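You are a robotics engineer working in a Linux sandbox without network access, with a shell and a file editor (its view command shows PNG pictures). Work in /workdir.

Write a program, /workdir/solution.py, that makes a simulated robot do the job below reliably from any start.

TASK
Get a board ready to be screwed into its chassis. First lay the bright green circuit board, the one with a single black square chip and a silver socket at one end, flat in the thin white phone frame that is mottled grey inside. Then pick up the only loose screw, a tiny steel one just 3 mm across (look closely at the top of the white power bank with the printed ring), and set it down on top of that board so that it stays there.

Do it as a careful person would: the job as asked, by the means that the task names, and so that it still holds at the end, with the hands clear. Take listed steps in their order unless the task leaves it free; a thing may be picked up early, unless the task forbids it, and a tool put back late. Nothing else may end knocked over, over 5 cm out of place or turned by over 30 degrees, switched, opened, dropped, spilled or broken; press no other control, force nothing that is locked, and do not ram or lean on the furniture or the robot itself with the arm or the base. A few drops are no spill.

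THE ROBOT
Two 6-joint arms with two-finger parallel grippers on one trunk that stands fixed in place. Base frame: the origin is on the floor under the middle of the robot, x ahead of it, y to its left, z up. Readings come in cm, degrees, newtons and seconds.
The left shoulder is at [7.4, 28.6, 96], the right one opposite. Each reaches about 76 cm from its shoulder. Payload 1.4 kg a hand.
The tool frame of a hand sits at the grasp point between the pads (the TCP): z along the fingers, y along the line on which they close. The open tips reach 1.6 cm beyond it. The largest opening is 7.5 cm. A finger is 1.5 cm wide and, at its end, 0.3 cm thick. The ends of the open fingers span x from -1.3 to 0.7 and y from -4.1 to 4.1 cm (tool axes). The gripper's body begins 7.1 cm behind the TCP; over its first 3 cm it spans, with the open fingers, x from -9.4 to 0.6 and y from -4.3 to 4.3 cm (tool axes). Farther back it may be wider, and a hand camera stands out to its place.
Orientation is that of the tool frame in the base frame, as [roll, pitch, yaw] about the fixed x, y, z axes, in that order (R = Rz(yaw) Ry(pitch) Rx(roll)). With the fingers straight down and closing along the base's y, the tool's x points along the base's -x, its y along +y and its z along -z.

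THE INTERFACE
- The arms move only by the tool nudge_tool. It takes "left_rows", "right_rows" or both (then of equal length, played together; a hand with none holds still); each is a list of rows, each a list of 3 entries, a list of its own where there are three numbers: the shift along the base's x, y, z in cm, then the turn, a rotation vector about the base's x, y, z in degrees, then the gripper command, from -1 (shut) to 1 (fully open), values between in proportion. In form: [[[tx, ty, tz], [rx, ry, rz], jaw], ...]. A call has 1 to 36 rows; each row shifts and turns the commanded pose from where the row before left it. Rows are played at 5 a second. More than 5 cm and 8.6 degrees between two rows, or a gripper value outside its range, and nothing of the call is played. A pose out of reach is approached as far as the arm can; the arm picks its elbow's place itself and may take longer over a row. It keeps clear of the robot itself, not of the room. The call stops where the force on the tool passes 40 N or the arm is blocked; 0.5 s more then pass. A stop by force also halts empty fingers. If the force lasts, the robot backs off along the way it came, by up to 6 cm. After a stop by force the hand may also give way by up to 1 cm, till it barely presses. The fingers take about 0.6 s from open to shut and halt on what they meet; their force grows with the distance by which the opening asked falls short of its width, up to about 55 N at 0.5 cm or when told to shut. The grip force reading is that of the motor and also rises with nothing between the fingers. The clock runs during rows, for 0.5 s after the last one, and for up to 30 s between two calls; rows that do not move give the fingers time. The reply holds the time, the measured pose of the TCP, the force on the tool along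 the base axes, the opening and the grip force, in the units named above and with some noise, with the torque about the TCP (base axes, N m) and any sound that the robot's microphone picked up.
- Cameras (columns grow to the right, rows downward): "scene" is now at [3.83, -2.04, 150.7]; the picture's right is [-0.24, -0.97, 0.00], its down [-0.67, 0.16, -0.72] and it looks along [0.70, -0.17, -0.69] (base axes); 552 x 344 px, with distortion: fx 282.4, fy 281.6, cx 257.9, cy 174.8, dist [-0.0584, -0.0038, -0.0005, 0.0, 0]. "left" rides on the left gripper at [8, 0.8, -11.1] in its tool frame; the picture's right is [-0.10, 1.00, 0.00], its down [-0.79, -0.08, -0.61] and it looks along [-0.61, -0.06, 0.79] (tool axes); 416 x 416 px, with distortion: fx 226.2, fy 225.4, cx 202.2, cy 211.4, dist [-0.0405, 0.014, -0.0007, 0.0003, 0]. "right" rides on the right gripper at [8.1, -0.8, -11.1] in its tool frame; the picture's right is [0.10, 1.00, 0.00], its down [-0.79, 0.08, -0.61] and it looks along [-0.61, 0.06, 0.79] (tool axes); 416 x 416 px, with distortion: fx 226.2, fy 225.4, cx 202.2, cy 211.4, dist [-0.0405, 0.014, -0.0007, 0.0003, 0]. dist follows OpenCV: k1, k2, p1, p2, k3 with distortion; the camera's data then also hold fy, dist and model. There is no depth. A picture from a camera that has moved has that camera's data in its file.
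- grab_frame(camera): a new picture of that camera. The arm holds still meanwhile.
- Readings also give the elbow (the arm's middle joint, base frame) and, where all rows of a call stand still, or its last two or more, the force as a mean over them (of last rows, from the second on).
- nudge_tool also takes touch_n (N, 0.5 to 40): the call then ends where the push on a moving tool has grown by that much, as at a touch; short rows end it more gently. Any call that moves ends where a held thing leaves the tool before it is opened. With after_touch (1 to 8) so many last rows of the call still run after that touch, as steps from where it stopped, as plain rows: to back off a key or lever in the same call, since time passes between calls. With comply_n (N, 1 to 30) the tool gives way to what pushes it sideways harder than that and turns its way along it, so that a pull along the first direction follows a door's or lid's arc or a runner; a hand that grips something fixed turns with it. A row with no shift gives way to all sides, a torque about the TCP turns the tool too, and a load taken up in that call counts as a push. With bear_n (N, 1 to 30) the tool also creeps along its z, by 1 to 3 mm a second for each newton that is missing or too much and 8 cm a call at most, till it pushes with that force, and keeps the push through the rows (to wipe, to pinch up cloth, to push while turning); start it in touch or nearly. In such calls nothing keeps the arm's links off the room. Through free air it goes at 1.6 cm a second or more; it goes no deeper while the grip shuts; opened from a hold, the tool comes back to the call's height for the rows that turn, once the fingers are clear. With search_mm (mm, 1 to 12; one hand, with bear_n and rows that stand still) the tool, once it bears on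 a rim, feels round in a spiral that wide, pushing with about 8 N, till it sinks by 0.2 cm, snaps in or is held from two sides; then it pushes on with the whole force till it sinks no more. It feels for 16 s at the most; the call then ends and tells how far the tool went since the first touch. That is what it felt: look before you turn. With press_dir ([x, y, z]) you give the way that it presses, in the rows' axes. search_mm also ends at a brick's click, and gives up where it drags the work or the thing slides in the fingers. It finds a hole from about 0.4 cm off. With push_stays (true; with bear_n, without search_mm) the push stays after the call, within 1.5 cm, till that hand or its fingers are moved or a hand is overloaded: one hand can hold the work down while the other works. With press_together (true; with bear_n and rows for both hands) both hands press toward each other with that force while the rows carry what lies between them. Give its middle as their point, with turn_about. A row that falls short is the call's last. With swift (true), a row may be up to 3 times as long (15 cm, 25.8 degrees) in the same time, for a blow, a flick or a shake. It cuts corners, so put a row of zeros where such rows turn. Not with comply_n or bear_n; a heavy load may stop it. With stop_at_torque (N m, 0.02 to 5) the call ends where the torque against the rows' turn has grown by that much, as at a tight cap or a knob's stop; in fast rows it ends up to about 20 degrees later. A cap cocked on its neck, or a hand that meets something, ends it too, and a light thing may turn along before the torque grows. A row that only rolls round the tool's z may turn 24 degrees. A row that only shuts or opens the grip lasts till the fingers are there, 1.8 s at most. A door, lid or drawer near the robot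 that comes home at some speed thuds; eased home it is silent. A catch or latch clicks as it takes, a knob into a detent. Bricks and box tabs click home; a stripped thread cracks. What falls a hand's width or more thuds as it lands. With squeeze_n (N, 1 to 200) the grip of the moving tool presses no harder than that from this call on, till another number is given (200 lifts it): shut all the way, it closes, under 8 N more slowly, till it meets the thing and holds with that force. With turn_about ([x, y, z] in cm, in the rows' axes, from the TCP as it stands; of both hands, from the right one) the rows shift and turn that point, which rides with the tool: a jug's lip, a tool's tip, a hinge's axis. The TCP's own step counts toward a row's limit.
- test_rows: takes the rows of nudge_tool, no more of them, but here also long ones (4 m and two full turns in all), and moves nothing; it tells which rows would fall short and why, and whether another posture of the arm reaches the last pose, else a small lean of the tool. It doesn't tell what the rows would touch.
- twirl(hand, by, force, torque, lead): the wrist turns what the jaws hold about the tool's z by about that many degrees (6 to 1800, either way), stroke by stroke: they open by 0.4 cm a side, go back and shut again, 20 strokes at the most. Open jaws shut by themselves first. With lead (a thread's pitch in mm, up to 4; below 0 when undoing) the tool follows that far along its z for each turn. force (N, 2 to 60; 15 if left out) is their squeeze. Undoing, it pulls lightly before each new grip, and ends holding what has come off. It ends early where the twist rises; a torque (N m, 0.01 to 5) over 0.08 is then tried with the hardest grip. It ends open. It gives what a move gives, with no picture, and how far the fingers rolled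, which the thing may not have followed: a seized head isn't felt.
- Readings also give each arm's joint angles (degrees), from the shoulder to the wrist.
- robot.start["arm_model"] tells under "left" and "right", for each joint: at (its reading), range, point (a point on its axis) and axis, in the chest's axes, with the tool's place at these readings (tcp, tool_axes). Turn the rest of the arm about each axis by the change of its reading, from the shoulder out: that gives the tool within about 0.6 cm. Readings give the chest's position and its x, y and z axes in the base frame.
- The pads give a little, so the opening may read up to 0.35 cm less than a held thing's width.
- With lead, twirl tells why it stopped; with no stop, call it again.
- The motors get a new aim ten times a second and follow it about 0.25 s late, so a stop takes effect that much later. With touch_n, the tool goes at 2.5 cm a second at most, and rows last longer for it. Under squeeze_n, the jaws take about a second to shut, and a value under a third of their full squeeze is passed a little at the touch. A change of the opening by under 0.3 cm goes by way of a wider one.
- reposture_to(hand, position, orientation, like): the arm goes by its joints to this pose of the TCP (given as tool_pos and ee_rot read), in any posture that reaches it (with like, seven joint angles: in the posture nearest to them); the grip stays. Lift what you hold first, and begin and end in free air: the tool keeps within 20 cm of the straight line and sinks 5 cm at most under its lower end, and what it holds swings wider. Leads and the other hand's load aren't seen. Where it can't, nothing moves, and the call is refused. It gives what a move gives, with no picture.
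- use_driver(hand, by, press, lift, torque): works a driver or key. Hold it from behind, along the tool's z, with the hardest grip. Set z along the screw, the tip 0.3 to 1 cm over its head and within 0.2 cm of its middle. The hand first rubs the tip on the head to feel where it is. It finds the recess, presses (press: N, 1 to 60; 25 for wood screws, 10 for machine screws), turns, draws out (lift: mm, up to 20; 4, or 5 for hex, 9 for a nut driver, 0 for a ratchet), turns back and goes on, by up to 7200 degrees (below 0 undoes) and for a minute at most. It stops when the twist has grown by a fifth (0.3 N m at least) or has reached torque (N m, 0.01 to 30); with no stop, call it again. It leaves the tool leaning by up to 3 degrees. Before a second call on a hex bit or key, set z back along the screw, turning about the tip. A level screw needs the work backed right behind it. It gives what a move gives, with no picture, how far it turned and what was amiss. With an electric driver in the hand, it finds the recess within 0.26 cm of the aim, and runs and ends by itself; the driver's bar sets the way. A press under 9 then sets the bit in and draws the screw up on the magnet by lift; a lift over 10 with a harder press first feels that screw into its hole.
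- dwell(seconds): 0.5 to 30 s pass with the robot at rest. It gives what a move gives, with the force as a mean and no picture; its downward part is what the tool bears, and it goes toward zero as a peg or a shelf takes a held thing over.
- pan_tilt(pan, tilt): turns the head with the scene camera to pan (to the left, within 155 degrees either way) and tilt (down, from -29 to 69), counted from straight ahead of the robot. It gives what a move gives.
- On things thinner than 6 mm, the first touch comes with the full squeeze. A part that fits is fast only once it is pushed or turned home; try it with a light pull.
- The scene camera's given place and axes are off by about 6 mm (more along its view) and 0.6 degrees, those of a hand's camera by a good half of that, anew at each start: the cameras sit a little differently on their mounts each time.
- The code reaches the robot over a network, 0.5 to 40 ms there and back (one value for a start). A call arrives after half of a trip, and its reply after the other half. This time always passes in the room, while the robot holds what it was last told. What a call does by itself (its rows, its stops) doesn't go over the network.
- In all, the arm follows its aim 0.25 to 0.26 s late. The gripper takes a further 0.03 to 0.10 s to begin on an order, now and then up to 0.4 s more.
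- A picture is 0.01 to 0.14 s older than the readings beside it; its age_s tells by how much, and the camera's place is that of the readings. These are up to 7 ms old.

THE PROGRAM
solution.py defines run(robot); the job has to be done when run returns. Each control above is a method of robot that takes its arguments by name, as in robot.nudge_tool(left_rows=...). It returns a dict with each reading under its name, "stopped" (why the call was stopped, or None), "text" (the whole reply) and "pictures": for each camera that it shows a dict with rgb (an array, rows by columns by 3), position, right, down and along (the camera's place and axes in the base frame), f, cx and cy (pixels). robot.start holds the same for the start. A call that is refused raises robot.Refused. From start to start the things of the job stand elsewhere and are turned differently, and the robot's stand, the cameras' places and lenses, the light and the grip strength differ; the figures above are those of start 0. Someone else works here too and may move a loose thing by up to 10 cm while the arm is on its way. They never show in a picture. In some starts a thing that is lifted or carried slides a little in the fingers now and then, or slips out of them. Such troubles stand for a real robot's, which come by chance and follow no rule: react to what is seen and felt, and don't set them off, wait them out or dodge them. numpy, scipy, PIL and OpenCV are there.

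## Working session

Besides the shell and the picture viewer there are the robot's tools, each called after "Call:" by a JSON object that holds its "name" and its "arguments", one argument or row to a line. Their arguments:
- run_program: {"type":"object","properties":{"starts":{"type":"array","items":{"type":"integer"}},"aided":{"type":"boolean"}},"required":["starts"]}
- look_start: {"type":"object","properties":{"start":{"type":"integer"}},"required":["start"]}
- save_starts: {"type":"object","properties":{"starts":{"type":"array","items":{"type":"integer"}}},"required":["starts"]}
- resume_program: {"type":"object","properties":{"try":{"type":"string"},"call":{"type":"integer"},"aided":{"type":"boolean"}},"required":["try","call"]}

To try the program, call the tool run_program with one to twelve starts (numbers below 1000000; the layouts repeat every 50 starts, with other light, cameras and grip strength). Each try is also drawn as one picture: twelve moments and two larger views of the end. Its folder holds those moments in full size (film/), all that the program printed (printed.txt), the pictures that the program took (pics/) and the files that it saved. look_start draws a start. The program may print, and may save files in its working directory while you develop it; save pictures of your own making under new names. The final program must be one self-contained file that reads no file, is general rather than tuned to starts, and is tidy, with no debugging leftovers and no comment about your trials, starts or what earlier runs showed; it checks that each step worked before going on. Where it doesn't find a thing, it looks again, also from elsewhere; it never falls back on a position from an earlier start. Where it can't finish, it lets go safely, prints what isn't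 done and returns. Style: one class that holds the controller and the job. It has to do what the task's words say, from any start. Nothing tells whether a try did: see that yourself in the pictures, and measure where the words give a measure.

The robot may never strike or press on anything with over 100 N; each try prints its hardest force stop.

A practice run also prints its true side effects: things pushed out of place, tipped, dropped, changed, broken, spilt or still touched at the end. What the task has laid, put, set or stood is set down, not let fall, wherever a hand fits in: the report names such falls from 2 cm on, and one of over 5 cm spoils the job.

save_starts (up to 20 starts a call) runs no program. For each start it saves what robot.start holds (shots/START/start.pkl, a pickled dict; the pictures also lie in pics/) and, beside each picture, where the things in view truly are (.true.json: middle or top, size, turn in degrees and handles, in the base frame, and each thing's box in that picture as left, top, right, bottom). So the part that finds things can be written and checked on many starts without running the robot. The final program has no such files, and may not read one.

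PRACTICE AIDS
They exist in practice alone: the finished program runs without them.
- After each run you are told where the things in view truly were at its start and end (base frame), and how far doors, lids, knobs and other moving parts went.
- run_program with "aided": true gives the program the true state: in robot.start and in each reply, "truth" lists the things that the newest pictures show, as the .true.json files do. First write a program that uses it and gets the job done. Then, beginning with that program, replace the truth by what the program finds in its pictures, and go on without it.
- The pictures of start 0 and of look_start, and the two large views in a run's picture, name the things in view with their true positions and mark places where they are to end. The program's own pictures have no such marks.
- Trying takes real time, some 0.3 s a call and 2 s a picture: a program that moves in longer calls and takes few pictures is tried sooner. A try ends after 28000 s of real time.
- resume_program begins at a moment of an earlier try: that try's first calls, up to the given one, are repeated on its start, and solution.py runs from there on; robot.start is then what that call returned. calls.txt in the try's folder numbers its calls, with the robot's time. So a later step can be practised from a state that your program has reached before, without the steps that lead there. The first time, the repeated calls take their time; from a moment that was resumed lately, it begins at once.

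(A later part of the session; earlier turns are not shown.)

View /workdir/view/a.png

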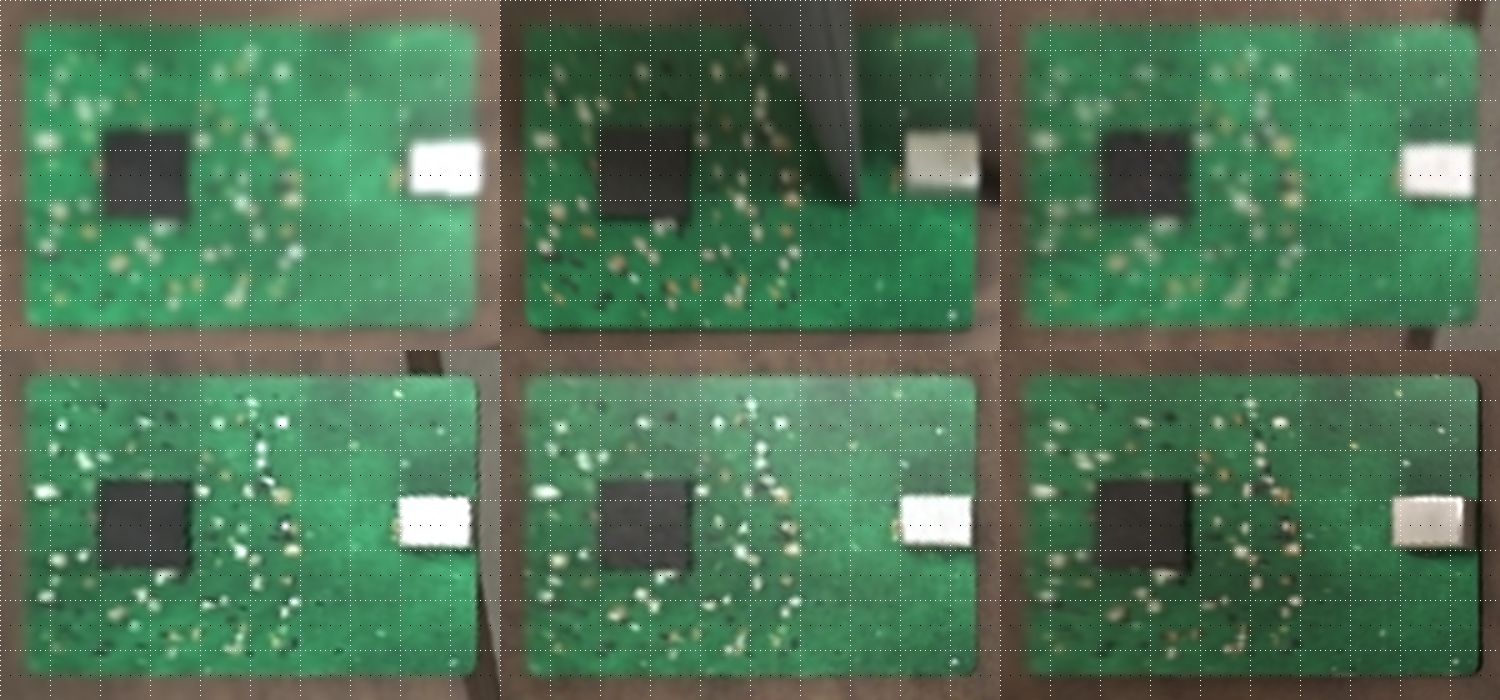

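```bash
cd /workdir && cat build.sh && ls src tools && cat src/a_head.py src/b_kin.py
```

```text
#!/bin/bash
cd /workdir; cat src/[a-g]_*.py "$@" > solution.py; python3 -m py_compile solution.py
src:
a_head.py
b_kin.py
c_vis.py
d_find.py
dev.py
e_board.py
g_job.py

tools:
base.py
base2.py
finger.npy
kin.py
lg.py
load.py
mont.py
res.py
summ.py
vis.py
"""Lay the green board in the phone frame, then set the loose screw down on the board.

Lengths are in cm and angles in degrees. A pose is a 4 x 4 matrix in the base frame, and the
pose of a hand is taken midway between the ends of its fingers. The arms' readings are off by
some degrees, so every close look at a thing that lies flat also tells how the hand truly stands.
"""
import itertools
from contextlib import suppress
from types import SimpleNamespace

import cv2
import numpy as np
from scipy.ndimage import map_coordinates
from scipy.optimize import least_squares
from scipy.spatial.transform import Rotation

HANDS = ("left", "right")
JOINTS = [0, 1, 3, 4, 5, 6]
BENCH_HEIGHT = 76.0
TIP_BEYOND_TCP = 1.6
WIDEST_OPENING = 7.5
TIP_CORNERS = np.array([[0.6, 0, 0], [-0.46, 0, 0]])
POISE_HEIGHT = 1.2
CELL = 0.05

BOARD = SimpleNamespace(name="board", length=9.0, width=6.0, height=0.16, corner=0.4, squeeze=15)
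FRAME = SimpleNamespace(name="frame", length=14.8, width=7.2, height=0.6, corner=1.4)
BANK = SimpleNamespace(name="power bank", length=19.0, width=8.0, height=1.8, corner=1.4)
SCREW = SimpleNamespace(name="screw", width=0.3, height=0.3, squeeze=8)

# Outline of a finger as its own hand's camera sees it; y counts from the finger's pad.
FINGER = np.array([
    [-3.41, 0.0, -4.19], [-2.24, 0.0, -2.30], [-1.13, 0.0, -0.80], [-0.46, 0.0, -0.15],
    [0.64, 0.0, -0.16], [0.5, 0.35, 0.0], [0.5, 0.53, -1.02], [0.5, 0.82, -2.64],
    [0.5, 1.64, -4.62], [0.5, 2.36, -6.35]])


def pose(position=(0, 0, 0), turn=(0, 0, 0)):
    """The pose with this position and rotation vector."""
    matrix = np.eye(4)
    matrix[:3, :3] = cv2.Rodrigues(np.radians(np.asarray(turn, float)))[0]
    matrix[:3, 3] = position
    return matrix


def turn_of(matrix):
    return Rotation.from_matrix(matrix[:3, :3]).as_rotvec(degrees=True)


def yaw_of(matrix):
    return np.degrees(np.arctan2(matrix[1, 0], matrix[0, 0]))


def wrap(angle, period=360):
    return (angle + period / 2) % period - period / 2


def inverse(matrix):
    return np.linalg.inv(matrix)


def apply(matrix, points):
    return np.asarray(points, float) @ matrix[:3, :3].T + matrix[:3, 3]


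def about(point, turn):
    """The motion that turns everything about this point."""
    return pose(point, turn) @ pose(-np.asarray(point, float))


def raised(matrix, height):
    return pose((0, 0, height)) @ matrix


def hand_pose(point, yaw=0.0, lean=0.0):
    """Fingers down on the point with the camera facing along yaw; lean swings the wrist back."""
    return pose(point, (0, 0, yaw)) @ pose(turn=(0, 180 - lean, 0))


def resting_pose(point, yaw, lean):
    """Like hand_pose, but with the fingers' lowest corner at the height of the point."""
    upright = hand_pose(point, yaw, lean)
    return raised(upright, point[2] - apply(upright, TIP_CORNERS)[:, 2].min())


def distance_outside(thing, place, points):
    """How far points lie outside a thing's outline, seen from above; negative inside it."""
    local = np.abs(apply(inverse(place), points)[..., :2])
    return (local - [thing.length / 2, thing.width / 2]).max(-1)


def blur(image, sigma):
    return cv2.GaussianBlur(image.astype(np.float32), (0, 0), sigma / CELL)


def require(condition, trouble):
    if not condition:
        raise RuntimeError(trouble)


class Job:
    def __init__(self, robot):
        self.robot = robot
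        self.state = robot.start
        self.arms = {hand: self.describe_arm(hand) for hand in HANDS}
        self.places = {}

    # ------------------------------------------------------------------ kinematics

    def describe_arm(self, hand):
        start = self.robot.start
        model = start["arm_model"][hand]
        chest = np.array(start["chest position"])
        axes = np.array(model["axis"])[JOINTS]
        tool = pose(chest + model["tcp"], turn_of(np.array(model["tool_axes"]).T))
        return SimpleNamespace(
            at=np.array(model["at"])[JOINTS], range=np.array(model["range"])[JOINTS],
            points=np.array(model["point"])[JOINTS] + chest,
            axes=axes / np.linalg.norm(axes, axis=1, keepdims=True),
            tip=tool @ pose((0, 0, TIP_BEYOND_TCP)), aim=self.reading(hand), jaw=1.0,
            mount=inverse(self.reading(hand)) @ self.camera_pose(start["pictures"][hand]),
            mount_shift=np.zeros(3), errors=[], load=None, taken_at=None, shut_reading=0.0)

    def reading(self, hand):
        turn = Rotation.from_euler("xyz", self.state[hand + "_ee_rot"], degrees=True)
        tool = pose(self.state[hand + "_tool_pos"], turn.as_rotvec(degrees=True))
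        return tool @ pose((0, 0, TIP_BEYOND_TCP))

    def error_near(self, hand, point):
        """The tilt and the height that the hand's readings lack there, going by the looks taken nearest."""
        samples = [(1e-9, np.zeros(4))] + [(1 / (np.linalg.norm(place - point) ** 4 + 50), error)
                                           for place, error in self.arms[hand].errors]
        return sum(weight * error for weight, error in samples) / sum(weight for weight, _ in samples)

    def as_true(self, hand, read):
        error = self.error_near(hand, read[:3, 3])
        return raised(about(read[:3, 3], error[:3]) @ read, error[3])

    def as_read(self, hand, true):
        error = self.error_near(hand, true[:3, 3])
        return raised(about(true[:3, 3], -error[:3]) @ true, -error[3])

    def where(self, hand):
        return self.as_true(hand, self.reading(hand))

    def forward(self, hand, angles):
        """The hand's pose at these joint angles, and its Jacobian."""
        arm = self.arms[hand]
        chain, axes, points = np.eye(4), [], []
        for axis, point, change in zip(arm.axes, arm.points, angles - arm.at):
            axes.append(chain[:3, :3] @ axis)
            points.append(apply(chain, point))
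            chain = chain @ about(point, axis * change)
        tip = chain @ arm.tip
        return tip, np.vstack([np.cross(axes, tip[:3, 3] - np.array(points)).T, np.array(axes).T])

    def solve(self, hand, target, margin=1.0):
        """Joint angles for a pose that keep a margin from the stops and from a straight elbow."""
        arm = self.arms[hand]
        low, high = arm.range[:, 0] + margin, arm.range[:, 1] - margin
        low[2] = 18 + 3 * margin
        offset = target[:2, 3] - arm.points[0, :2]
        bearing = np.degrees(np.arctan2(offset[1], offset[0]))
        roll = wrap(np.degrees(np.arctan2(-target[0, 1], target[1, 1])) - bearing)
        angles = np.array([bearing * arm.axes[0, 2], 45, 75, 50, 90, -roll * arm.axes[0, 2]])
        weight = np.array([1, 1, 1, 20, 20, 20.0])
        previous = np.inf
        for step in range(40):
            angles = np.clip(angles, low, high)
            tip, jacobian = self.forward(hand, angles)
            error = weight * np.r_[target[:3, 3] - tip[:3, 3], np.radians(turn_of(target @ inverse(tip)))]
            size = np.linalg.norm(error)
            if size < 0.01:
                return angles
            if step > 5 and size > 0.95 * previous:
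                break
            previous, jacobian = size, jacobian * weight[:, None]
            change = np.degrees(np.linalg.solve(jacobian.T @ jacobian + 0.3 * np.eye(6), jacobian.T @ error))
            angles = angles + change * min(1, 30 / np.abs(change).max())
        return None

    def reaches(self, hand, target, margin=4.0):
        return self.solve(hand, self.as_read(hand, target), margin) is not None

    def bearing(self, hand, point):
        offset = point - self.arms[hand].points[0]
        return np.degrees(np.arctan2(offset[1], offset[0]))

    def swung(self, hand, start, height):
        """The pose after a turn of the shoulder alone that lifts the hand by this height."""
        angles = self.solve(hand, start, 0)
        twist = self.forward(hand, self.joint_angles(hand) if angles is None else angles)[1][:, 1]
        twist = twist * height / twist[2]
        return pose(twist[:3]) @ about(start[:3, 3], np.degrees(twist[3:])) @ start

    def above(self, hand, target, height):
        """A pose this far over the target; close to it, one that keeps the elbow as it will be down there."""
        if height > 3 and self.reaches(hand, raised(target, height)):
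            return raised(target, height)
        return self.as_true(hand, self.swung(hand, self.as_read(hand, target), height))

    # ------------------------------------------------------------------ motion

    def play(self, hand, path, speed=15.0, rest=1, **options):
        """Lead the hand's aim through these poses (as read), at most at this speed in cm/s."""
        arm = self.arms[hand]
        rows = []
        for target in path:
            shift = (target - arm.aim) @ [0, 0, -TIP_BEYOND_TCP, 1]
            turn = turn_of(target @ inverse(arm.aim))
            count = int(np.ceil(max(5 * np.linalg.norm(shift) / speed, np.linalg.norm(turn) / 8, 1e-6)))
            rows += [[(shift[:3] / count).tolist(), (turn / count).tolist(), arm.jaw]] * count
            arm.aim = target
        rows += [[[0, 0, 0], [0, 0, 0], arm.jaw]] * rest
        for first in range(0, len(rows), 36):
            self.state = self.robot.nudge_tool(**{hand + "_rows": rows[first:first + 36]}, **options)
            if self.state["stopped"]:
                break
        if self.state["stopped"] or "now the measured" in self.state["text"]:
            arm.aim = self.reading(hand)
        require(not self.state["stopped"], f"the {hand} hand stopped: {self.state['stopped']}")

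    def set_jaw(self, hand, opening, **options):
        self.arms[hand].jaw = 2 * opening / WIDEST_OPENING - 1
        self.play(hand, [], rest=3, **options)

    def joint_angles(self, hand):
        return np.array(self.state[hand + "_joint angles"])[JOINTS]

    def travel(self, hand, target):
        """Go to a pose in free air by way of the joints, never sinking below the straight line."""
        arm = self.arms[hand]
        goal = self.as_read(hand, target)
        end = self.solve(hand, goal)
        require(end is not None, f"the {hand} hand can't reach its goal")
        begin, height = self.joint_angles(hand), arm.aim[2, 3]
        count = int(np.abs(end - begin).max() / 5) + 1
        path = []
        for share in np.arange(1, count) / count:
            waypoint = self.forward(hand, begin + share * (end - begin))[0]
            path.append(raised(waypoint, max(0, height + share * (goal[2, 3] - height) - waypoint[2, 3])))
        self.play(hand, path + [goal], speed=9 if arm.load else 18)
        require(np.linalg.norm((goal - self.reading(hand))[:3, 3]) < 3.5, f"the {hand} hand fell short of its goal")

    def approach(self, hand, target, heights, sight):
        """Come down over a target by stages; at each, sight() tells anew where it is, till it stays put."""
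        heights = list(heights)
        for _ in range(len(heights) + 5):
            expected = self.as_read(hand, target)
            self.travel(hand, self.above(hand, target, heights[0]))
            target = sight()
            if np.linalg.norm((self.as_read(hand, target) - expected)[:3, 3]) < 0.3 * heights[0]:
                heights.pop(0)
            if not heights:
                return target
        require(False, f"the {hand} hand's target doesn't stay put")

    def land(self, hand, target, tolerance):
        """Bring the hand down on a surface at the target pose, again if it comes to rest too far off."""
        goal = aim = self.as_read(hand, target)
        for _ in range(3):
            self.poise(hand, aim, tolerance)
            self.touch_down(hand)
            miss = (goal - self.reading(hand))[:3, 3] * [1, 1, 0]
            if np.linalg.norm(miss) < 1.5 * tolerance:
                return
            aim = pose(0.8 * miss) @ aim
        require(np.linalg.norm(miss) < 3 * tolerance, f"the {hand} hand doesn't come down where it should")

    def poise(self, hand, goal, tolerance):
        """Settle a shoulder's turn above the goal; a fading wiggle frees the joints from their friction."""
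        aim = self.swung(hand, goal, POISE_HEIGHT)
        for _ in range(4):
            angles = self.solve(hand, aim, 0)
            require(angles is not None, f"the {hand} hand can't reach down there")
            wiggle = [angles + np.array([0.5, 0, -1.1, 0.7, 0.6, 0.7]) * (-1) ** k * (1 - k / 8) for k in range(8)]
            self.play(hand, [aim] * 3 + [self.forward(hand, each)[0] for each in wiggle] + [aim], speed=6)
            here = self.reading(hand)
            landing = self.swung(hand, here, goal[2, 3] - here[2, 3])
            shift, turn = (goal - landing)[:3, 3], turn_of(goal @ inverse(landing))
            if np.linalg.norm(shift) < tolerance and np.linalg.norm(turn) < 5 * tolerance:
                return
            aim = pose(0.7 * shift) @ about(aim[:3, 3], 0.7 * turn) @ aim

    def touch_down(self, hand):
        """Lower the hand by the shoulder till it trails its aim by more than friction explains, then ease off."""
        arm = self.arms[hand]
        for step in [POISE_HEIGHT + 0.7] + [0.35] * 14:
            self.play(hand, [self.swung(hand, arm.aim, -step)], speed=2.5)
            here = self.reading(hand)
            lever = np.linalg.norm(here[:2, 3] - arm.points[0, :2])
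            if here[2, 3] - arm.aim[2, 3] > lever * np.radians(1.5):
                self.play(hand, [self.swung(hand, here, -lever * np.radians(0.6))])
                return
        require(False, f"the {hand} hand found no surface under it")

    def lift(self, hand, height):
        self.play(hand, [self.swung(hand, self.reading(hand), height + 0.7)], speed=4)

    def grasp(self, hand, thing):
        """Shut the fingers on the thing between them and lift it."""
        arm = self.arms[hand]
        self.set_jaw(hand, 0, squeeze_n=thing.squeeze)
        arm.load, arm.taken_at = thing, self.where(hand)
        if not self.holds(hand):
            self.release(hand)
            require(False, f"the fingers missed the {thing.name}")
        self.lift(hand, 3)

    def holds(self, hand):
        arm = self.arms[hand]
        opening = self.state[hand + "_opening"] - arm.shut_reading
        return arm.load is not None and 0.9 * arm.load.width - 0.2 < opening < arm.load.width + 0.4

    def release(self, hand):
        arm = self.arms[hand]
        self.set_jaw(hand, arm.load.width + 0.9)
        arm.load = None
        self.lift(hand, 3)

    def park(self, hand):
        require(not self.holds(hand), f"the {hand} hand still holds something")
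        target = hand_pose((27, 40 if hand == "left" else -42, 93))
        here = self.where(hand)
        if np.linalg.norm((target - here)[:3, 3]) > 4:
            if here[2, 3] < BENCH_HEIGHT + 6:
                self.lift(hand, BENCH_HEIGHT + 7 - here[2, 3])
            self.travel(hand, target)
        if self.arms[hand].jaw < 1:
            self.set_jaw(hand, WIDEST_OPENING)
```

```bash
cd /workdir && cat src/c_vis.py src/d_find.py
```

```text
    # ------------------------------------------------------------------ pictures

    @staticmethod
    def camera_pose(picture):
        axes = np.array([picture["right"], picture["down"], picture["along"]]).T
        return pose(picture["position"], turn_of(axes))

    @staticmethod
    def project(view, points):
        local = apply(inverse(view.camera), points)
        x, y = (local[..., i] / np.maximum(local[..., 2], 1e-3) for i in (0, 1))
        x, y = np.clip(x, -1.6, 1.6), np.clip(y, -1.6, 1.6)
        lens, r2 = view.lens, x * x + y * y
        k1, k2, p1, p2, k3 = lens["dist"]
        radial = 1 + r2 * (k1 + r2 * (k2 + r2 * k3))
        return np.stack([lens["cx"] + lens["f"] * (x * radial + 2 * p1 * x * y + p2 * (r2 + 2 * x * x)),
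                         lens["cy"] + lens["fy"] * (y * radial + p1 * (r2 + 2 * y * y) + 2 * p2 * x * y)], -1)

    @staticmethod
    def sample(image, pixels, mode="constant"):
        return map_coordinates(image, [pixels[..., 1], pixels[..., 0]], order=1, mode=mode)

    def view_of(self, camera, picture):
        """A picture with its camera's true pose and the pixels that the hand itself leaves free."""
        rgb = picture["rgb"].astype(np.float32)
        view = SimpleNamespace(name=camera, lens=picture, rgb=rgb, camera=self.camera_pose(picture),
                               free=np.ones(rgb.shape[:2], np.float32))
        view.pivot = view.camera[:3, 3]
        smooth = cv2.GaussianBlur(rgb, (0, 0), 0.8)
        view.brown = cv2.dilate((smooth[..., 0] - smooth[..., 2]) / (smooth[..., 0] + 15), np.ones((3, 3)))
        if camera in HANDS:
            arm = self.arms[camera]
            view.hand = self.as_true(camera, view.camera @ inverse(arm.mount))
            view.camera = view.hand @ pose(arm.mount_shift) @ arm.mount
            view.pivot = view.hand[:3, 3]
            for finger in self.finger_outlines(camera):
                self.hide(view, apply(view.hand, finger), 2)
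            rack = [[0.6, y, z] for z, ys in ((-6.3, (-7, 0, 7)), (-11, (7, 0, -7))) for y in ys]
            self.hide(view, apply(view.hand, rack), 2)
        return view

    def look(self, camera):
        return self.view_of(camera, self.robot.grab_frame(camera=camera)["pictures"][camera])

    def hide(self, view, polygon, margin):
        pixels = [np.round(self.project(view, polygon)).astype(np.int32)]
        cv2.fillPoly(view.free, pixels, 0)
        cv2.polylines(view.free, pixels, True, 0, 2 * margin + 1)

    def finger_outlines(self, hand):
        finger = FINGER + [0, self.state[hand + "_opening"] / 2, 0]
        return finger, finger * [1, -1, 1]

    def find_edges(self, view, points, directions, strength, reach):
        """Across each point of an outline, the subpixel place where strength(profile) peaks."""
        pixels = self.project(view, points)
        along = self.project(view, points + 0.01 * directions) - pixels
        normals = along[:, ::-1] * [1, -1] / (np.linalg.norm(along, axis=1, keepdims=True) + 1e-12)
        steps = np.arange(-reach - 1, reach + 1.01, 0.25)
        lines = pixels[:, None] + normals[:, None] * steps[:, None]
        profile = np.stack([self.sample(view.rgb[..., i], lines) for i in range(3)], -1)
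        jump = strength(profile[:, :-8], profile[:, 8:], np.stack([lines[:, :-8], lines[:, 8:]]))
        steps = steps[4:-4]
        peak = jump.max(1)
        weight = np.clip(jump - peak[:, None] / 2, 0, None) * (np.abs(steps - steps[jump.argmax(1), None]) < 2.5)
        offsets = (weight * steps).sum(1) / (weight.sum(1) + 1e-9)
        return pixels + normals * offsets[:, None], normals, peak

    def calibrate_mount(self, hand, picture):
        """Find how the camera sits on the hand from where it sees the open fingers."""
        arm = self.arms[hand]
        points, directions = [], []
        for finger in self.finger_outlines(hand):
            for a, b in zip(finger[:-1], finger[1:]):
                for share in np.arange(0.1, 1, 0.2):
                    points.append(a + share * (b - a))
                    directions.append(b - a)
        points, directions = np.array(points), np.array(directions)
        view = SimpleNamespace(lens=picture, rgb=cv2.GaussianBlur(picture["rgb"].astype(np.float32), (0, 0), 0.7))

        def contrast(inner, outer, _):
            change = inner - outer
            return np.hypot(change.mean(-1), 2.5 * (change[..., 0] - change[..., 2]))

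        def misses(shift):
            view.camera = pose(shift) @ arm.mount
            return ((self.project(view, points) - edges) * normals).sum(1)[peak > 14]

        best = np.inf
        for across in ((0, 0, 0), (0.4, 0, 0.3), (-0.4, 0, -0.3), (0, 0.4, 0), (0, -0.4, 0)):
            shift = np.array(across, float)
            for reach in (8, 5, 3, 3):
                view.camera = pose(shift) @ arm.mount
                edges, normals, peak = self.find_edges(view, points, directions, contrast, reach)
                shift = least_squares(lambda s: np.r_[misses(s), s], shift, loss="cauchy", f_scale=0.5).x
            cost = -np.exp(-misses(shift) ** 2).sum()
            if cost < best:
                best, arm.mount_shift = cost, shift

    @staticmethod
    def rim_of(thing, height=0.0):
        corners = np.array([[1, 1], [-1, 1], [-1, -1], [1, -1]]) * [thing.length / 2, thing.width / 2]
        return np.c_[corners, np.full(4, height)]

    def fit_outline(self, view, thing, guess, slack=(2.0, 0.5), reaches=(8, 4, 2, 2)):
        """Fit a thing's pose to its outline; slack is how far its tilt and height may differ from the guess."""
        corners = self.rim_of(thing)
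        points, directions = [], []
        for a, b in zip(corners, np.roll(corners, -1, 0)):
            length = np.linalg.norm(b - a)
            for distance in np.linspace(thing.corner, length - thing.corner, 24):
                points.append(a + (b - a) * distance / length)
                directions.append((b - a) / length)
        points, directions = np.array(points), np.array(directions)
        inside = self.project(view, apply(guess, 0.6 * points + [0, 0, thing.height]))
        tint = np.percentile(self.sample(view.brown, inside, "nearest"), 35)

        def step_out(outer, inner, lines):
            if thing is BOARD:
                jump = (inner - outer) @ [-1, 1, 0] / (0.07 * inner[..., 1] + 3)
            else:
                jump = (inner - outer) @ [-0.6, 0, 1] / (0.1 * outer[..., 0] + 2)
                jump = jump * (self.sample(view.brown, 1.5 * lines[0] - 0.5 * lines[1]) > tint + 0.09)
            return np.where((self.sample(view.free, lines) > 0.99).all(0), jump, 0)

        def moved(change):
            return pose(change[3:]) @ about(view.pivot, change[:3]) @ guess

        def misses(change):
            return ((self.project(view, apply(moved(change), points)) - edges) * normals).sum(1)

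        change = np.zeros(6)
        for reach in reaches:
            eye = apply(inverse(moved(change)), view.camera[:3, 3])
            faces_camera = np.cross(eye - points, directions)[:, 2] > 0
            points[:, 2] = np.where(faces_camera, 0, thing.height)
            edges, normals, peak = self.find_edges(view, apply(moved(change), points),
                                                   directions @ moved(change)[:3, :3].T, step_out, reach)
            found = peak > 1
            if found.sum() < 12:
                return None
            prior = 0.8 / np.array([slack[0], slack[0], 60, 30, 30, slack[1]])
            fit = least_squares(lambda c: np.r_[misses(c)[found], c * prior], change,
                                loss="soft_l1" if reach > 2 else "cauchy", f_scale=0.5)
            change = fit.x
        visible = self.sample(cv2.erode(view.free, np.ones((5, 5))),
                              self.project(view, apply(moved(change), points))) > 0.99
        good = found & visible & (np.abs(misses(change)) < 1.0)
        return SimpleNamespace(pose=moved(change), support=good.sum() / max(visible.sum(), 1), seen=good.mean(),
                               sides=good.reshape(4, -1).sum(1), edges=edges[good],
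                               strain=np.abs(change[[0, 1, 5]] / [slack[0], slack[0], slack[1]]).max())

    def guess_places(self, view, thing, centre, radius, base, count=4):
        """The likeliest poses of a thing, from a picture redrawn as seen from straight above."""
        cell = 0.35
        steps = np.arange(-radius - thing.length / 2, radius + thing.length / 2, cell)
        x, y = np.meshgrid(centre[0] + steps, centre[1] + steps)
        pixels = self.project(view, np.stack([x, y, np.full_like(x, base + thing.height / 2)], -1))
        known = self.sample(view.free, pixels) > 0.99
        if known.sum() < 100:
            return []
        rgb = np.stack([self.sample(view.rgb[..., i], pixels) for i in range(3)], -1)
        alike = np.clip((rgb[..., 1] - rgb[..., ::2].max(-1)) / (0.12 * rgb[..., 1] + 3), 0, 1)
        if thing is not BOARD:
            wood = np.percentile(rgb[..., 2][known], 35)
            pale = np.clip((rgb.min(-1) / (wood + 1) - 1.25) / 0.6, 0, 1)
            alike = np.maximum(pale, alike) if thing is FRAME else pale
        evidence = np.where(known, alike - 0.5, 0).astype(np.float32)
        span = np.arange(-int(thing.length * 0.6 / cell) - 3, int(thing.length * 0.6 / cell) + 4) * cell
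        u, v = np.meshgrid(span, span)
        yaws, scores = np.arange(0, 180, 6), []
        for yaw in np.radians(yaws):
            outside = np.maximum(np.abs(u * np.cos(yaw) + v * np.sin(yaw)) - thing.length / 2,
                                 np.abs(v * np.cos(yaw) - u * np.sin(yaw)) - thing.width / 2)
            inner, ring = outside < -0.2, (outside > 0.3) & (outside < 1.5)
            kernel = (inner / inner.sum() - ring / ring.sum()).astype(np.float32)
            scores.append(cv2.filter2D(evidence, -1, kernel, borderType=cv2.BORDER_CONSTANT))
        score, yaw = np.max(scores, 0), yaws[np.argmax(scores, 0)]
        score[np.hypot(x - centre[0], y - centre[1]) > radius] = 0
        guesses = []
        while len(guesses) < count and score.max() > 0.3:
            best = np.unravel_index(score.argmax(), score.shape)
            guesses.append((score[best], pose((x[best], y[best], base), (0, 0, yaw[best]))))
            score[np.hypot(x - x[best], y - y[best]) < 4] = 0
        return guesses

    # ------------------------------------------------------------------ finding things

    def survey(self):
        """With both hands out of the way, note where the head camera sees the three things."""
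        for hand in HANDS:
            self.park(hand)
        missing = [BANK, FRAME, BOARD]
        for pan, tilt in ((-4, 54), (-25, 60), (18, 60), (-4, 42)):
            self.state = self.robot.pan_tilt(pan=pan, tilt=tilt)
            view = self.bench_view = self.look("scene")
            for thing in (BANK, FRAME, BOARD):
                ranked = []
                for score, guess in self.guess_places(view, thing, (52, -4), 42, BENCH_HEIGHT):
                    view.pivot = guess[:3, 3]
                    fit = self.fit_outline(view, thing, guess, (0.3, 0.3), (3, 2, 2))
                    if score > 0.6 and fit and fit.support > 0.55 and fit.strain < 45:
                        ranked.append((score + fit.support - fit.strain / 200, guess[:3, 3], yaw_of(fit.pose)))
                if ranked:
                    _, position, yaw = max(ranked, key=lambda entry: entry[0])
                    self.places[thing.name] = pose(position, (0, 0, yaw))
                    missing = [other for other in missing if other is not thing]
                    if thing is BANK:
                        self.hide(view, apply(self.places[BANK.name], self.rim_of(BANK, 1.0)), 0)
            if not missing:
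                return
        require(False, "not found on the bench: " + ", ".join(thing.name for thing in missing))

    def best_fit(self, view, thing, guess, slack, radius=13.0):
        """The best fit of a thing's outline at or around a guess, or None."""
        others = self.guess_places(view, thing, guess[:2, 3], radius, guess[2, 3], 2) if radius else []
        guesses = [guess] + [other @ pose(turn=(0, 0, 180 * round((yaw_of(guess) - yaw_of(other)) / 180)))
                             for _, other in others]
        fits = [self.fit_outline(view, thing, each, slack, reaches)
                for each in guesses for reaches in ((5, 3, 2, 2), (24, 14, 8, 5, 3, 2))]

        def credible(fit):
            if np.linalg.norm((fit.pose - guess)[:3, 3]) < 0.7 and fit.strain < 1.5:
                return fit.support > 0.5 and fit.seen > 0.2
            return fit.support > 0.75 and fit.seen > 0.3 and fit.strain < 4 and (fit.sides > 4).sum() >= 3

        fits = [fit for fit in fits if fit and credible(fit)]
        return max(fits, key=lambda fit: fit.seen + fit.support - 0.03 * fit.strain, default=None)

    def spot(self, view, thing, base=BENCH_HEIGHT):
        """Find a flat-lying thing in a hand's picture, and learn from it how the hand truly stands."""
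        arm = self.arms[view.name]
        last = self.places[thing.name]
        known = any(np.linalg.norm(place - view.pivot) < 10 for place, _ in arm.errors)
        fit = self.best_fit(view, thing, raised(last, base - last[2, 3]), (1.5, 0.5) if known else (4.0, 1.2))
        require(fit, f"the {view.name} hand's camera doesn't find the {thing.name}")
        tilt = np.degrees(np.cross(fit.pose[:3, 2], [0, 0, 1]))
        levelling = about(view.pivot, tilt)
        sag = base - (levelling @ fit.pose)[2, 3]
        levelling = raised(levelling, sag)
        error = self.error_near(view.name, view.pivot) + np.r_[tilt, sag]
        view.camera, view.hand = levelling @ view.camera, levelling @ view.hand
        view.pivot = view.hand[:3, 3]
        arm.errors = [entry for entry in arm.errors if np.linalg.norm(entry[0] - view.pivot) > 9]
        arm.errors.append((view.pivot, error))
        place = levelling @ fit.pose
        self.places[thing.name] = pose(place[:3, 3], (0, 0, yaw_of(place)))
        return self.places[thing.name]

    def viewpoint(self, hand, point, ahead, yaw=None, least_lean=10):
        """A pose within reach that has the point at this place in the hand's own axes."""
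        bearing = self.bearing(hand, point)
        for facing in (bearing if yaw is None else yaw, bearing):
            for lean in range(least_lean, 52, 4):
                target = hand_pose(point, facing, lean) @ pose(-np.asarray(ahead, float))
                if self.reaches(hand, target, 7):
                    return target
        require(False, f"the {hand} hand can't get a view there")

    def inspect(self, hand, thing, base=BENCH_HEIGHT, ahead=(1.5, 0, 9), yaw=None, least_lean=10):
        """Take a good look at a thing from above, moving again if it isn't where it was thought to be."""
        for turn in (0, 0, 25, -25):
            point = np.r_[self.places[thing.name][:2, 3], base + thing.height]
            facing = (self.bearing(hand, point) if yaw is None else yaw) + turn
            self.travel(hand, self.viewpoint(hand, point, ahead, facing, least_lean))
            view = self.look(hand)
            with suppress(RuntimeError):
                if np.linalg.norm(self.spot(view, thing, base)[:2, 3] - point[:2]) < 2.5:
                    return view
        require(False, f"the {hand} hand's camera doesn't find the {thing.name}")
```

```bash
cd /workdir && cat src/e_board.py src/g_job.py src/dev.py tools/load.py tools/res.py tools/lg.py /tmp/t1.py
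```

```text
    # ------------------------------------------------------------------ the board

    @staticmethod
    def board_grip(lean, along):
        """The hand's pose in the board's axes, with the fingers on its two long edges."""
        return resting_pose((along, 0, 0), 0, lean)

    def seat(self, flip, along, roll):
        """The board's pose in the frame; with roll, it stands on one long edge there, ready to be laid down."""
        flat = self.places[FRAME.name] @ pose((0, 0, FRAME.height), (0, 0, flip)) @ pose((along, 0, 0))
        return flat @ about((0, -np.sign(roll) * BOARD.width / 2, 0), (roll, 0, 0))

    def easiest_seat(self, hand, grip, margin, worst=np.inf):
        """The cost and the terms of the flattest, most central seat that the hand reaches with this grip."""
        options = sorted((abs(roll) + 3 * abs(along), flip, along, roll)
                         for flip in (0, 180) for along in (0, -1.2) for roll in range(-30, 31, 3))
        for cost, *terms in options:
            if cost < worst and self.reaches(hand, self.seat(*terms) @ grip, margin):
                return cost, terms
        return np.inf, None

    def plan_board(self, hands):
        """Choose the hand and the grip that both pick the board up and lay it in the frame."""
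        board = self.places[BOARD.name]
        best, plan = np.inf, None
        for lean, along, hand in itertools.product(range(6, 41, 6), (0, -2.5, 2.5), hands):
            grip = self.board_grip(lean, along)
            for flip in (0, 180):
                picking = board @ pose(turn=(0, 0, flip)) @ grip
                tips = apply(picking, [[0, y, 0] for y in (-3.9, 3.9)])
                crowded = any(distance_outside(other, self.places[other.name], tips).min() < 0.9
                              for other in (FRAME, BANK))
                cost = 0.2 * lean + abs(along) + 25 * crowded
                angles = self.solve(hand, self.as_read(hand, picking), 4) if cost < best else None
                if angles is not None:
                    cost += 0.6 * max(0, 58 - angles[2])
                    cost += self.easiest_seat(hand, grip, 5, best - cost)[0]
                    if cost < best:
                        best, plan = cost, SimpleNamespace(hand=hand, flip=flip, grip=grip)
        require(plan, "no grip both picks the board up and reaches the frame")
        return plan

    def pick_board(self, plan):
        """Close in on the board step by step, grip it by its long edges and lift it."""
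        hand = plan.hand
        self.places[BOARD.name] = self.places[BOARD.name] @ pose(turn=(0, 0, plan.flip))
        target = self.approach(hand, self.places[BOARD.name] @ plan.grip, (7, 3),
                               lambda: self.spot(self.look(hand), BOARD) @ plan.grip)
        self.land(hand, target, 0.2)
        view = self.look(hand)
        fit = self.best_fit(view, BOARD, self.places[BOARD.name], (1.5, 0.5), 0)
        require(fit and abs(apply(inverse(fit.pose), view.pivot)[1]) < 0.7, "the fingers don't straddle the board")
        self.grasp(hand, BOARD)

    def held_board(self, view, grip):
        """The hand's pose in the held board's axes, as seen; the board is then hidden in the view."""
        fit = self.best_fit(view, BOARD, view.hand @ inverse(grip), (6.0, 0.4), 0)
        require(self.holds(view.name), "the board is no longer in the hand")
        require(fit, "the board isn't to be made out in the hand")
        self.hide(view, apply(fit.pose, self.rim_of(BOARD)), 3)
        return inverse(fit.pose) @ view.hand

    def place_board(self, hand, grip):
        """Carry the board over the frame, line the two up by sight, set it down and let go."""
        def target():
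            terms = self.easiest_seat(hand, grip, 4)[1]
            require(terms, "the frame is out of reach with this grip")
            self.places[BOARD.name] = self.seat(*terms[:2], 0)
            return self.seat(*terms) @ grip

        def sight():
            nonlocal grip
            view = self.look(hand)
            grip = self.held_board(view, grip)
            self.spot(view, FRAME)
            return target()

        grip = self.held_board(self.look(hand), grip)
        self.land(hand, self.approach(hand, target(), (3, 2), sight), 0.12)
        self.release(hand)

    def board_is_seated(self, view):
        """Whether the view shows the board lying flat on the frame's floor, within its outline."""
        last = self.places[BOARD.name]
        fit = self.best_fit(view, BOARD, raised(last, BENCH_HEIGHT + FRAME.height - last[2, 3]), (0.3, 0.02))
        if fit is None:
            return False
        corners = apply(fit.pose, self.rim_of(BOARD) * 0.97)
        overhang = distance_outside(FRAME, self.places[FRAME.name], corners).max()
        self.places[BOARD.name] = pose(fit.pose[:3, 3], (0, 0, yaw_of(fit.pose)))
        return overhang < 0.05

    def lay_board(self):
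        self.survey()
        hand = self.plan_board(HANDS).hand
        self.inspect(hand, FRAME)
        plan = self.plan_board([hand])
        self.pick_board(plan)
        self.place_board(hand, plan.grip)
        self.set_jaw(hand, WIDEST_OPENING)
        require(self.board_is_seated(self.inspect(hand, FRAME)), "the board doesn't lie flat within the frame")


    # ------------------------------------------------------------------ the job

    def get_ready(self):
        """Learn how each camera sits and what each gripper reads when it is shut on nothing."""
        for hand in HANDS:
            self.calibrate_mount(hand, self.robot.start["pictures"][hand])
            self.set_jaw(hand, 0, squeeze_n=SCREW.squeeze)
            self.arms[hand].shut_reading = self.state[hand + "_opening"]
            self.set_jaw(hand, WIDEST_OPENING)

    def let_go(self):
        """Put whatever a hand still holds back where it was taken from."""
        for hand, arm in self.arms.items():
            if self.holds(hand):
                if self.where(hand)[2, 3] < arm.taken_at[2, 3] + 2:
                    self.lift(hand, 2)
                self.travel(hand, self.above(hand, arm.taken_at, 3))
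                self.land(hand, arm.taken_at, 0.3)
                self.release(hand)
            arm.load = None

    def attempt(self, step, tries):
        """Carry out a step, starting it afresh whenever one of its checks fails."""
        for _ in range(tries):
            try:
                self.let_go()
                step()
                return True
            except (RuntimeError, self.robot.Refused) as trouble:
                print(f"{step.__name__}: {trouble}")
        return False

    def withdraw(self):
        self.let_go()
        for hand in HANDS:
            self.park(hand)


import pickle,builtins,copy,traceback,time
_out=open('out.txt','w')
def print(*a): builtins.print(*a,file=_out,flush=True)
np.set_printoptions(precision=2,suppress=True,linewidth=200)
class Dev(Job):
    log=[]; truth={}
    def say(s,h,tag=''):
        L=s.state; a=s.arms[h]; r=s.reading(h); w=s.where(h)
        print('   ',tag,h[0],'true',w[:3,3],'lag',(r-a.aim)[:3,3],np.round(turn_of(r@inverse(a.aim)),1),'F',L.get(h+'_mean force',L[h+'_ft_force']),'op',L[h+'_opening'],L[h+'_finger_force'],L['stopped'] or '',L['clock'])
    def look(s,c):
        r=s.robot.grab_frame(camera=c); s.truth={t['name']:t for t in r.get('truth',[])}
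        arms={h:copy.deepcopy(vars(a)) for h,a in s.arms.items()}
        s.log.append(dict(cam=c,pic=r['pictures'][c],state={k:v for k,v in s.state.items() if k not in('pictures','text')},truth=s.truth,arms=arms,places=dict(s.places)))
        print('  look#%d'%(len(s.log)-1),c,'t=%.0f'%s.state['clock'],' '.join('%s%s/%s/%s'%(n.split()[-1],t['centre'],t.get('yaw'),t.get('tilt')) for n,t in s.truth.items() if n in('charging board','tiny loose screw')))
        return s.view_of(c,r['pictures'][c])
    def spot(s,view,thing,*a,**k):
        f=super().spot(view,thing,*a,**k); p=s.places[thing.name]
        print('    spot',thing.name,p[:3,3],'%.1f'%yaw_of(p),'err',s.error_near(view.name,view.pivot),'q',s.joint_angles(view.name))
        return f
    def survey(s,*a):
        super().survey(*a); print('survey',{k:(v[:3,3],round(yaw_of(v))) for k,v in s.places.items()})
    def plan_board(s,*a):
        p=super().plan_board(*a); print('plan',p.hand,p.flip,p.grip[:3,3],'lean %.0f'%np.degrees(np.arccos(-p.grip[2,2]))); return p
    def easiest_seat(s,h,g,m,*a):
        r=super().easiest_seat(h,g,m,*a)
        if not a: print('    seat',r,'grip',g[:3,3],turn_of(g@pose(turn=(0,180,0))))
        return r
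    def land(s,h,T,*a,**k):
        super().land(h,T,*a,**k); w=s.where(h); s.say(h,'landed miss %s %s'%((w-T)[:3,3],np.round(turn_of(w@inverse(T)),1)))
    def touch_down(s,h):
        s.say(h,'poised'); super().touch_down(h); s.say(h,'down')
    def board_is_seated(s,v):
        r=super().board_is_seated(v); m=inverse(s.places['frame'])@s.places['board']; print('    seated',r,m[:3,3],yaw_of(m)); return r
    def play(s,h,*a,**k):
        try: super().play(h,*a,**k)
        finally:
            x=[l for l in s.state['text'].splitlines() if not l.startswith(('left_','right_','clock','chest','head','left joints','right joints','truth'))]
            if x: print('    TEXT',str(x)[:300])
    def set_jaw(s,h,o,**k):
        super().set_jaw(h,o,**k); s.say(h,'jaw %.1f'%o)
    def dump(s): pickle.dump(s.log,open('log.pkl','wb'))
def guarded(robot,body,cls=None):
    j=(cls or Dev)(robot)
    try: body(j)
    except Exception: print(traceback.format_exc())
    finally: j.dump()
import sys,pickle,os,glob; sys.path.insert(0,'/workdir/tools')
from kin import start,truth
exec(''.join(open(f).read() for f in sorted(glob.glob('/workdir/src/[a-g]_*.py'))))
np.set_printoptions(precision=2,suppress=True,linewidth=200)
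def load(run): return pickle.load(open(f'/workdir/runs/{run}/log.pkl','rb'))
_j=None
def revive(e,cls=None):
    j=(cls or Job)(SimpleNamespace(start=start(0)))
    import copy
    j.arms={h:SimpleNamespace(**copy.deepcopy(a)) for h,a in e['arms'].items()}; j.places=dict(e['places']); j.state=e['state']
    return j,j.view_of(e['cam'],e['pic'])
def grid(ims,cols,out='/workdir/view/a.png'):
    h=max(i.shape[0] for i in ims); w=max(i.shape[1] for i in ims); rows=(len(ims)+cols-1)//cols
    M=np.zeros((rows*h,cols*w,3),np.uint8)
    for k,i in enumerate(ims): M[k//cols*h:k//cols*h+i.shape[0],k%cols*w:k%cols*w+i.shape[1]]=np.clip(i if i.ndim==3 else i[...,None],0,255)
    cv2.imwrite(out,M[...,::-1])
import sys,glob,re,pickle,numpy as np
# res.py runprefix : board pose in the frame's axes, from the last logged truth
for d in sorted(glob.glob(f'/workdir/runs/{sys.argv[1]}_*'),key=lambda d:int(d.split('start')[1])):
    try: L=pickle.load(open(d+'/log.pkl','rb'))
    except Exception: print(d,'no log'); continue
    T={}
    for e in L: T.update(e['truth'])
    o=open(d+'/out.txt').read(); msg=[l for l in o.splitlines() if re.match(r'^(lay_|move_|set_|[a-z_]+: |True|False|\w*Error|not done)',l)]
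    s=''
    if 'charging board' in T:
        b,f=T['charging board'],T['white phone frame']; a=np.radians(f['yaw']); d_=np.array(b['centre'])-f['centre']
        s='along %.2f across %.2f dz %.2f yaw %.0f'%(d_[0]*np.cos(a)+d_[1]*np.sin(a),d_[1]*np.cos(a)-d_[0]*np.sin(a),d_[2],(b['yaw']-f['yaw']+90)%180-90)
    print(d.split('/')[-1],s,msg)
import sys,pickle,cv2,numpy as np
# lg.py run scale cols idx[,idx..] [x0,y0,x1,y1]
L=pickle.load(open(f'/workdir/runs/{sys.argv[1]}/log.pkl','rb')); sc=float(sys.argv[2]); cols=int(sys.argv[3]); ims=[]
for i in map(int,sys.argv[4].split(',')):
    im=L[i]['pic']['rgb'][...,::-1]
    if len(sys.argv)>5:
        x0,y0,x1,y1=map(int,sys.argv[5].split(',')); im=im[y0:y1,x0:x1]
    im=cv2.resize(im,None,fx=sc,fy=sc,interpolation=cv2.INTER_CUBIC); cv2.putText(im,'#%d'%i,(3,14),0,0.5,(0,255,255),1); ims.append(im)
h=max(i.shape[0] for i in ims); w=max(i.shape[1] for i in ims); rows=(len(ims)+cols-1)//cols
M=np.zeros((rows*h,cols*w,3),np.uint8)
for k,i in enumerate(ims): M[k//cols*h:k//cols*h+i.shape[0],k%cols*w:k%cols*w+i.shape[1]]=i
cv2.imwrite('/workdir/view/a.png',M)
def body(j):
    j.get_ready()
    print(j.attempt(j.lay_board,2))
    j.withdraw()
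def run(robot): guarded(robot,body)
```

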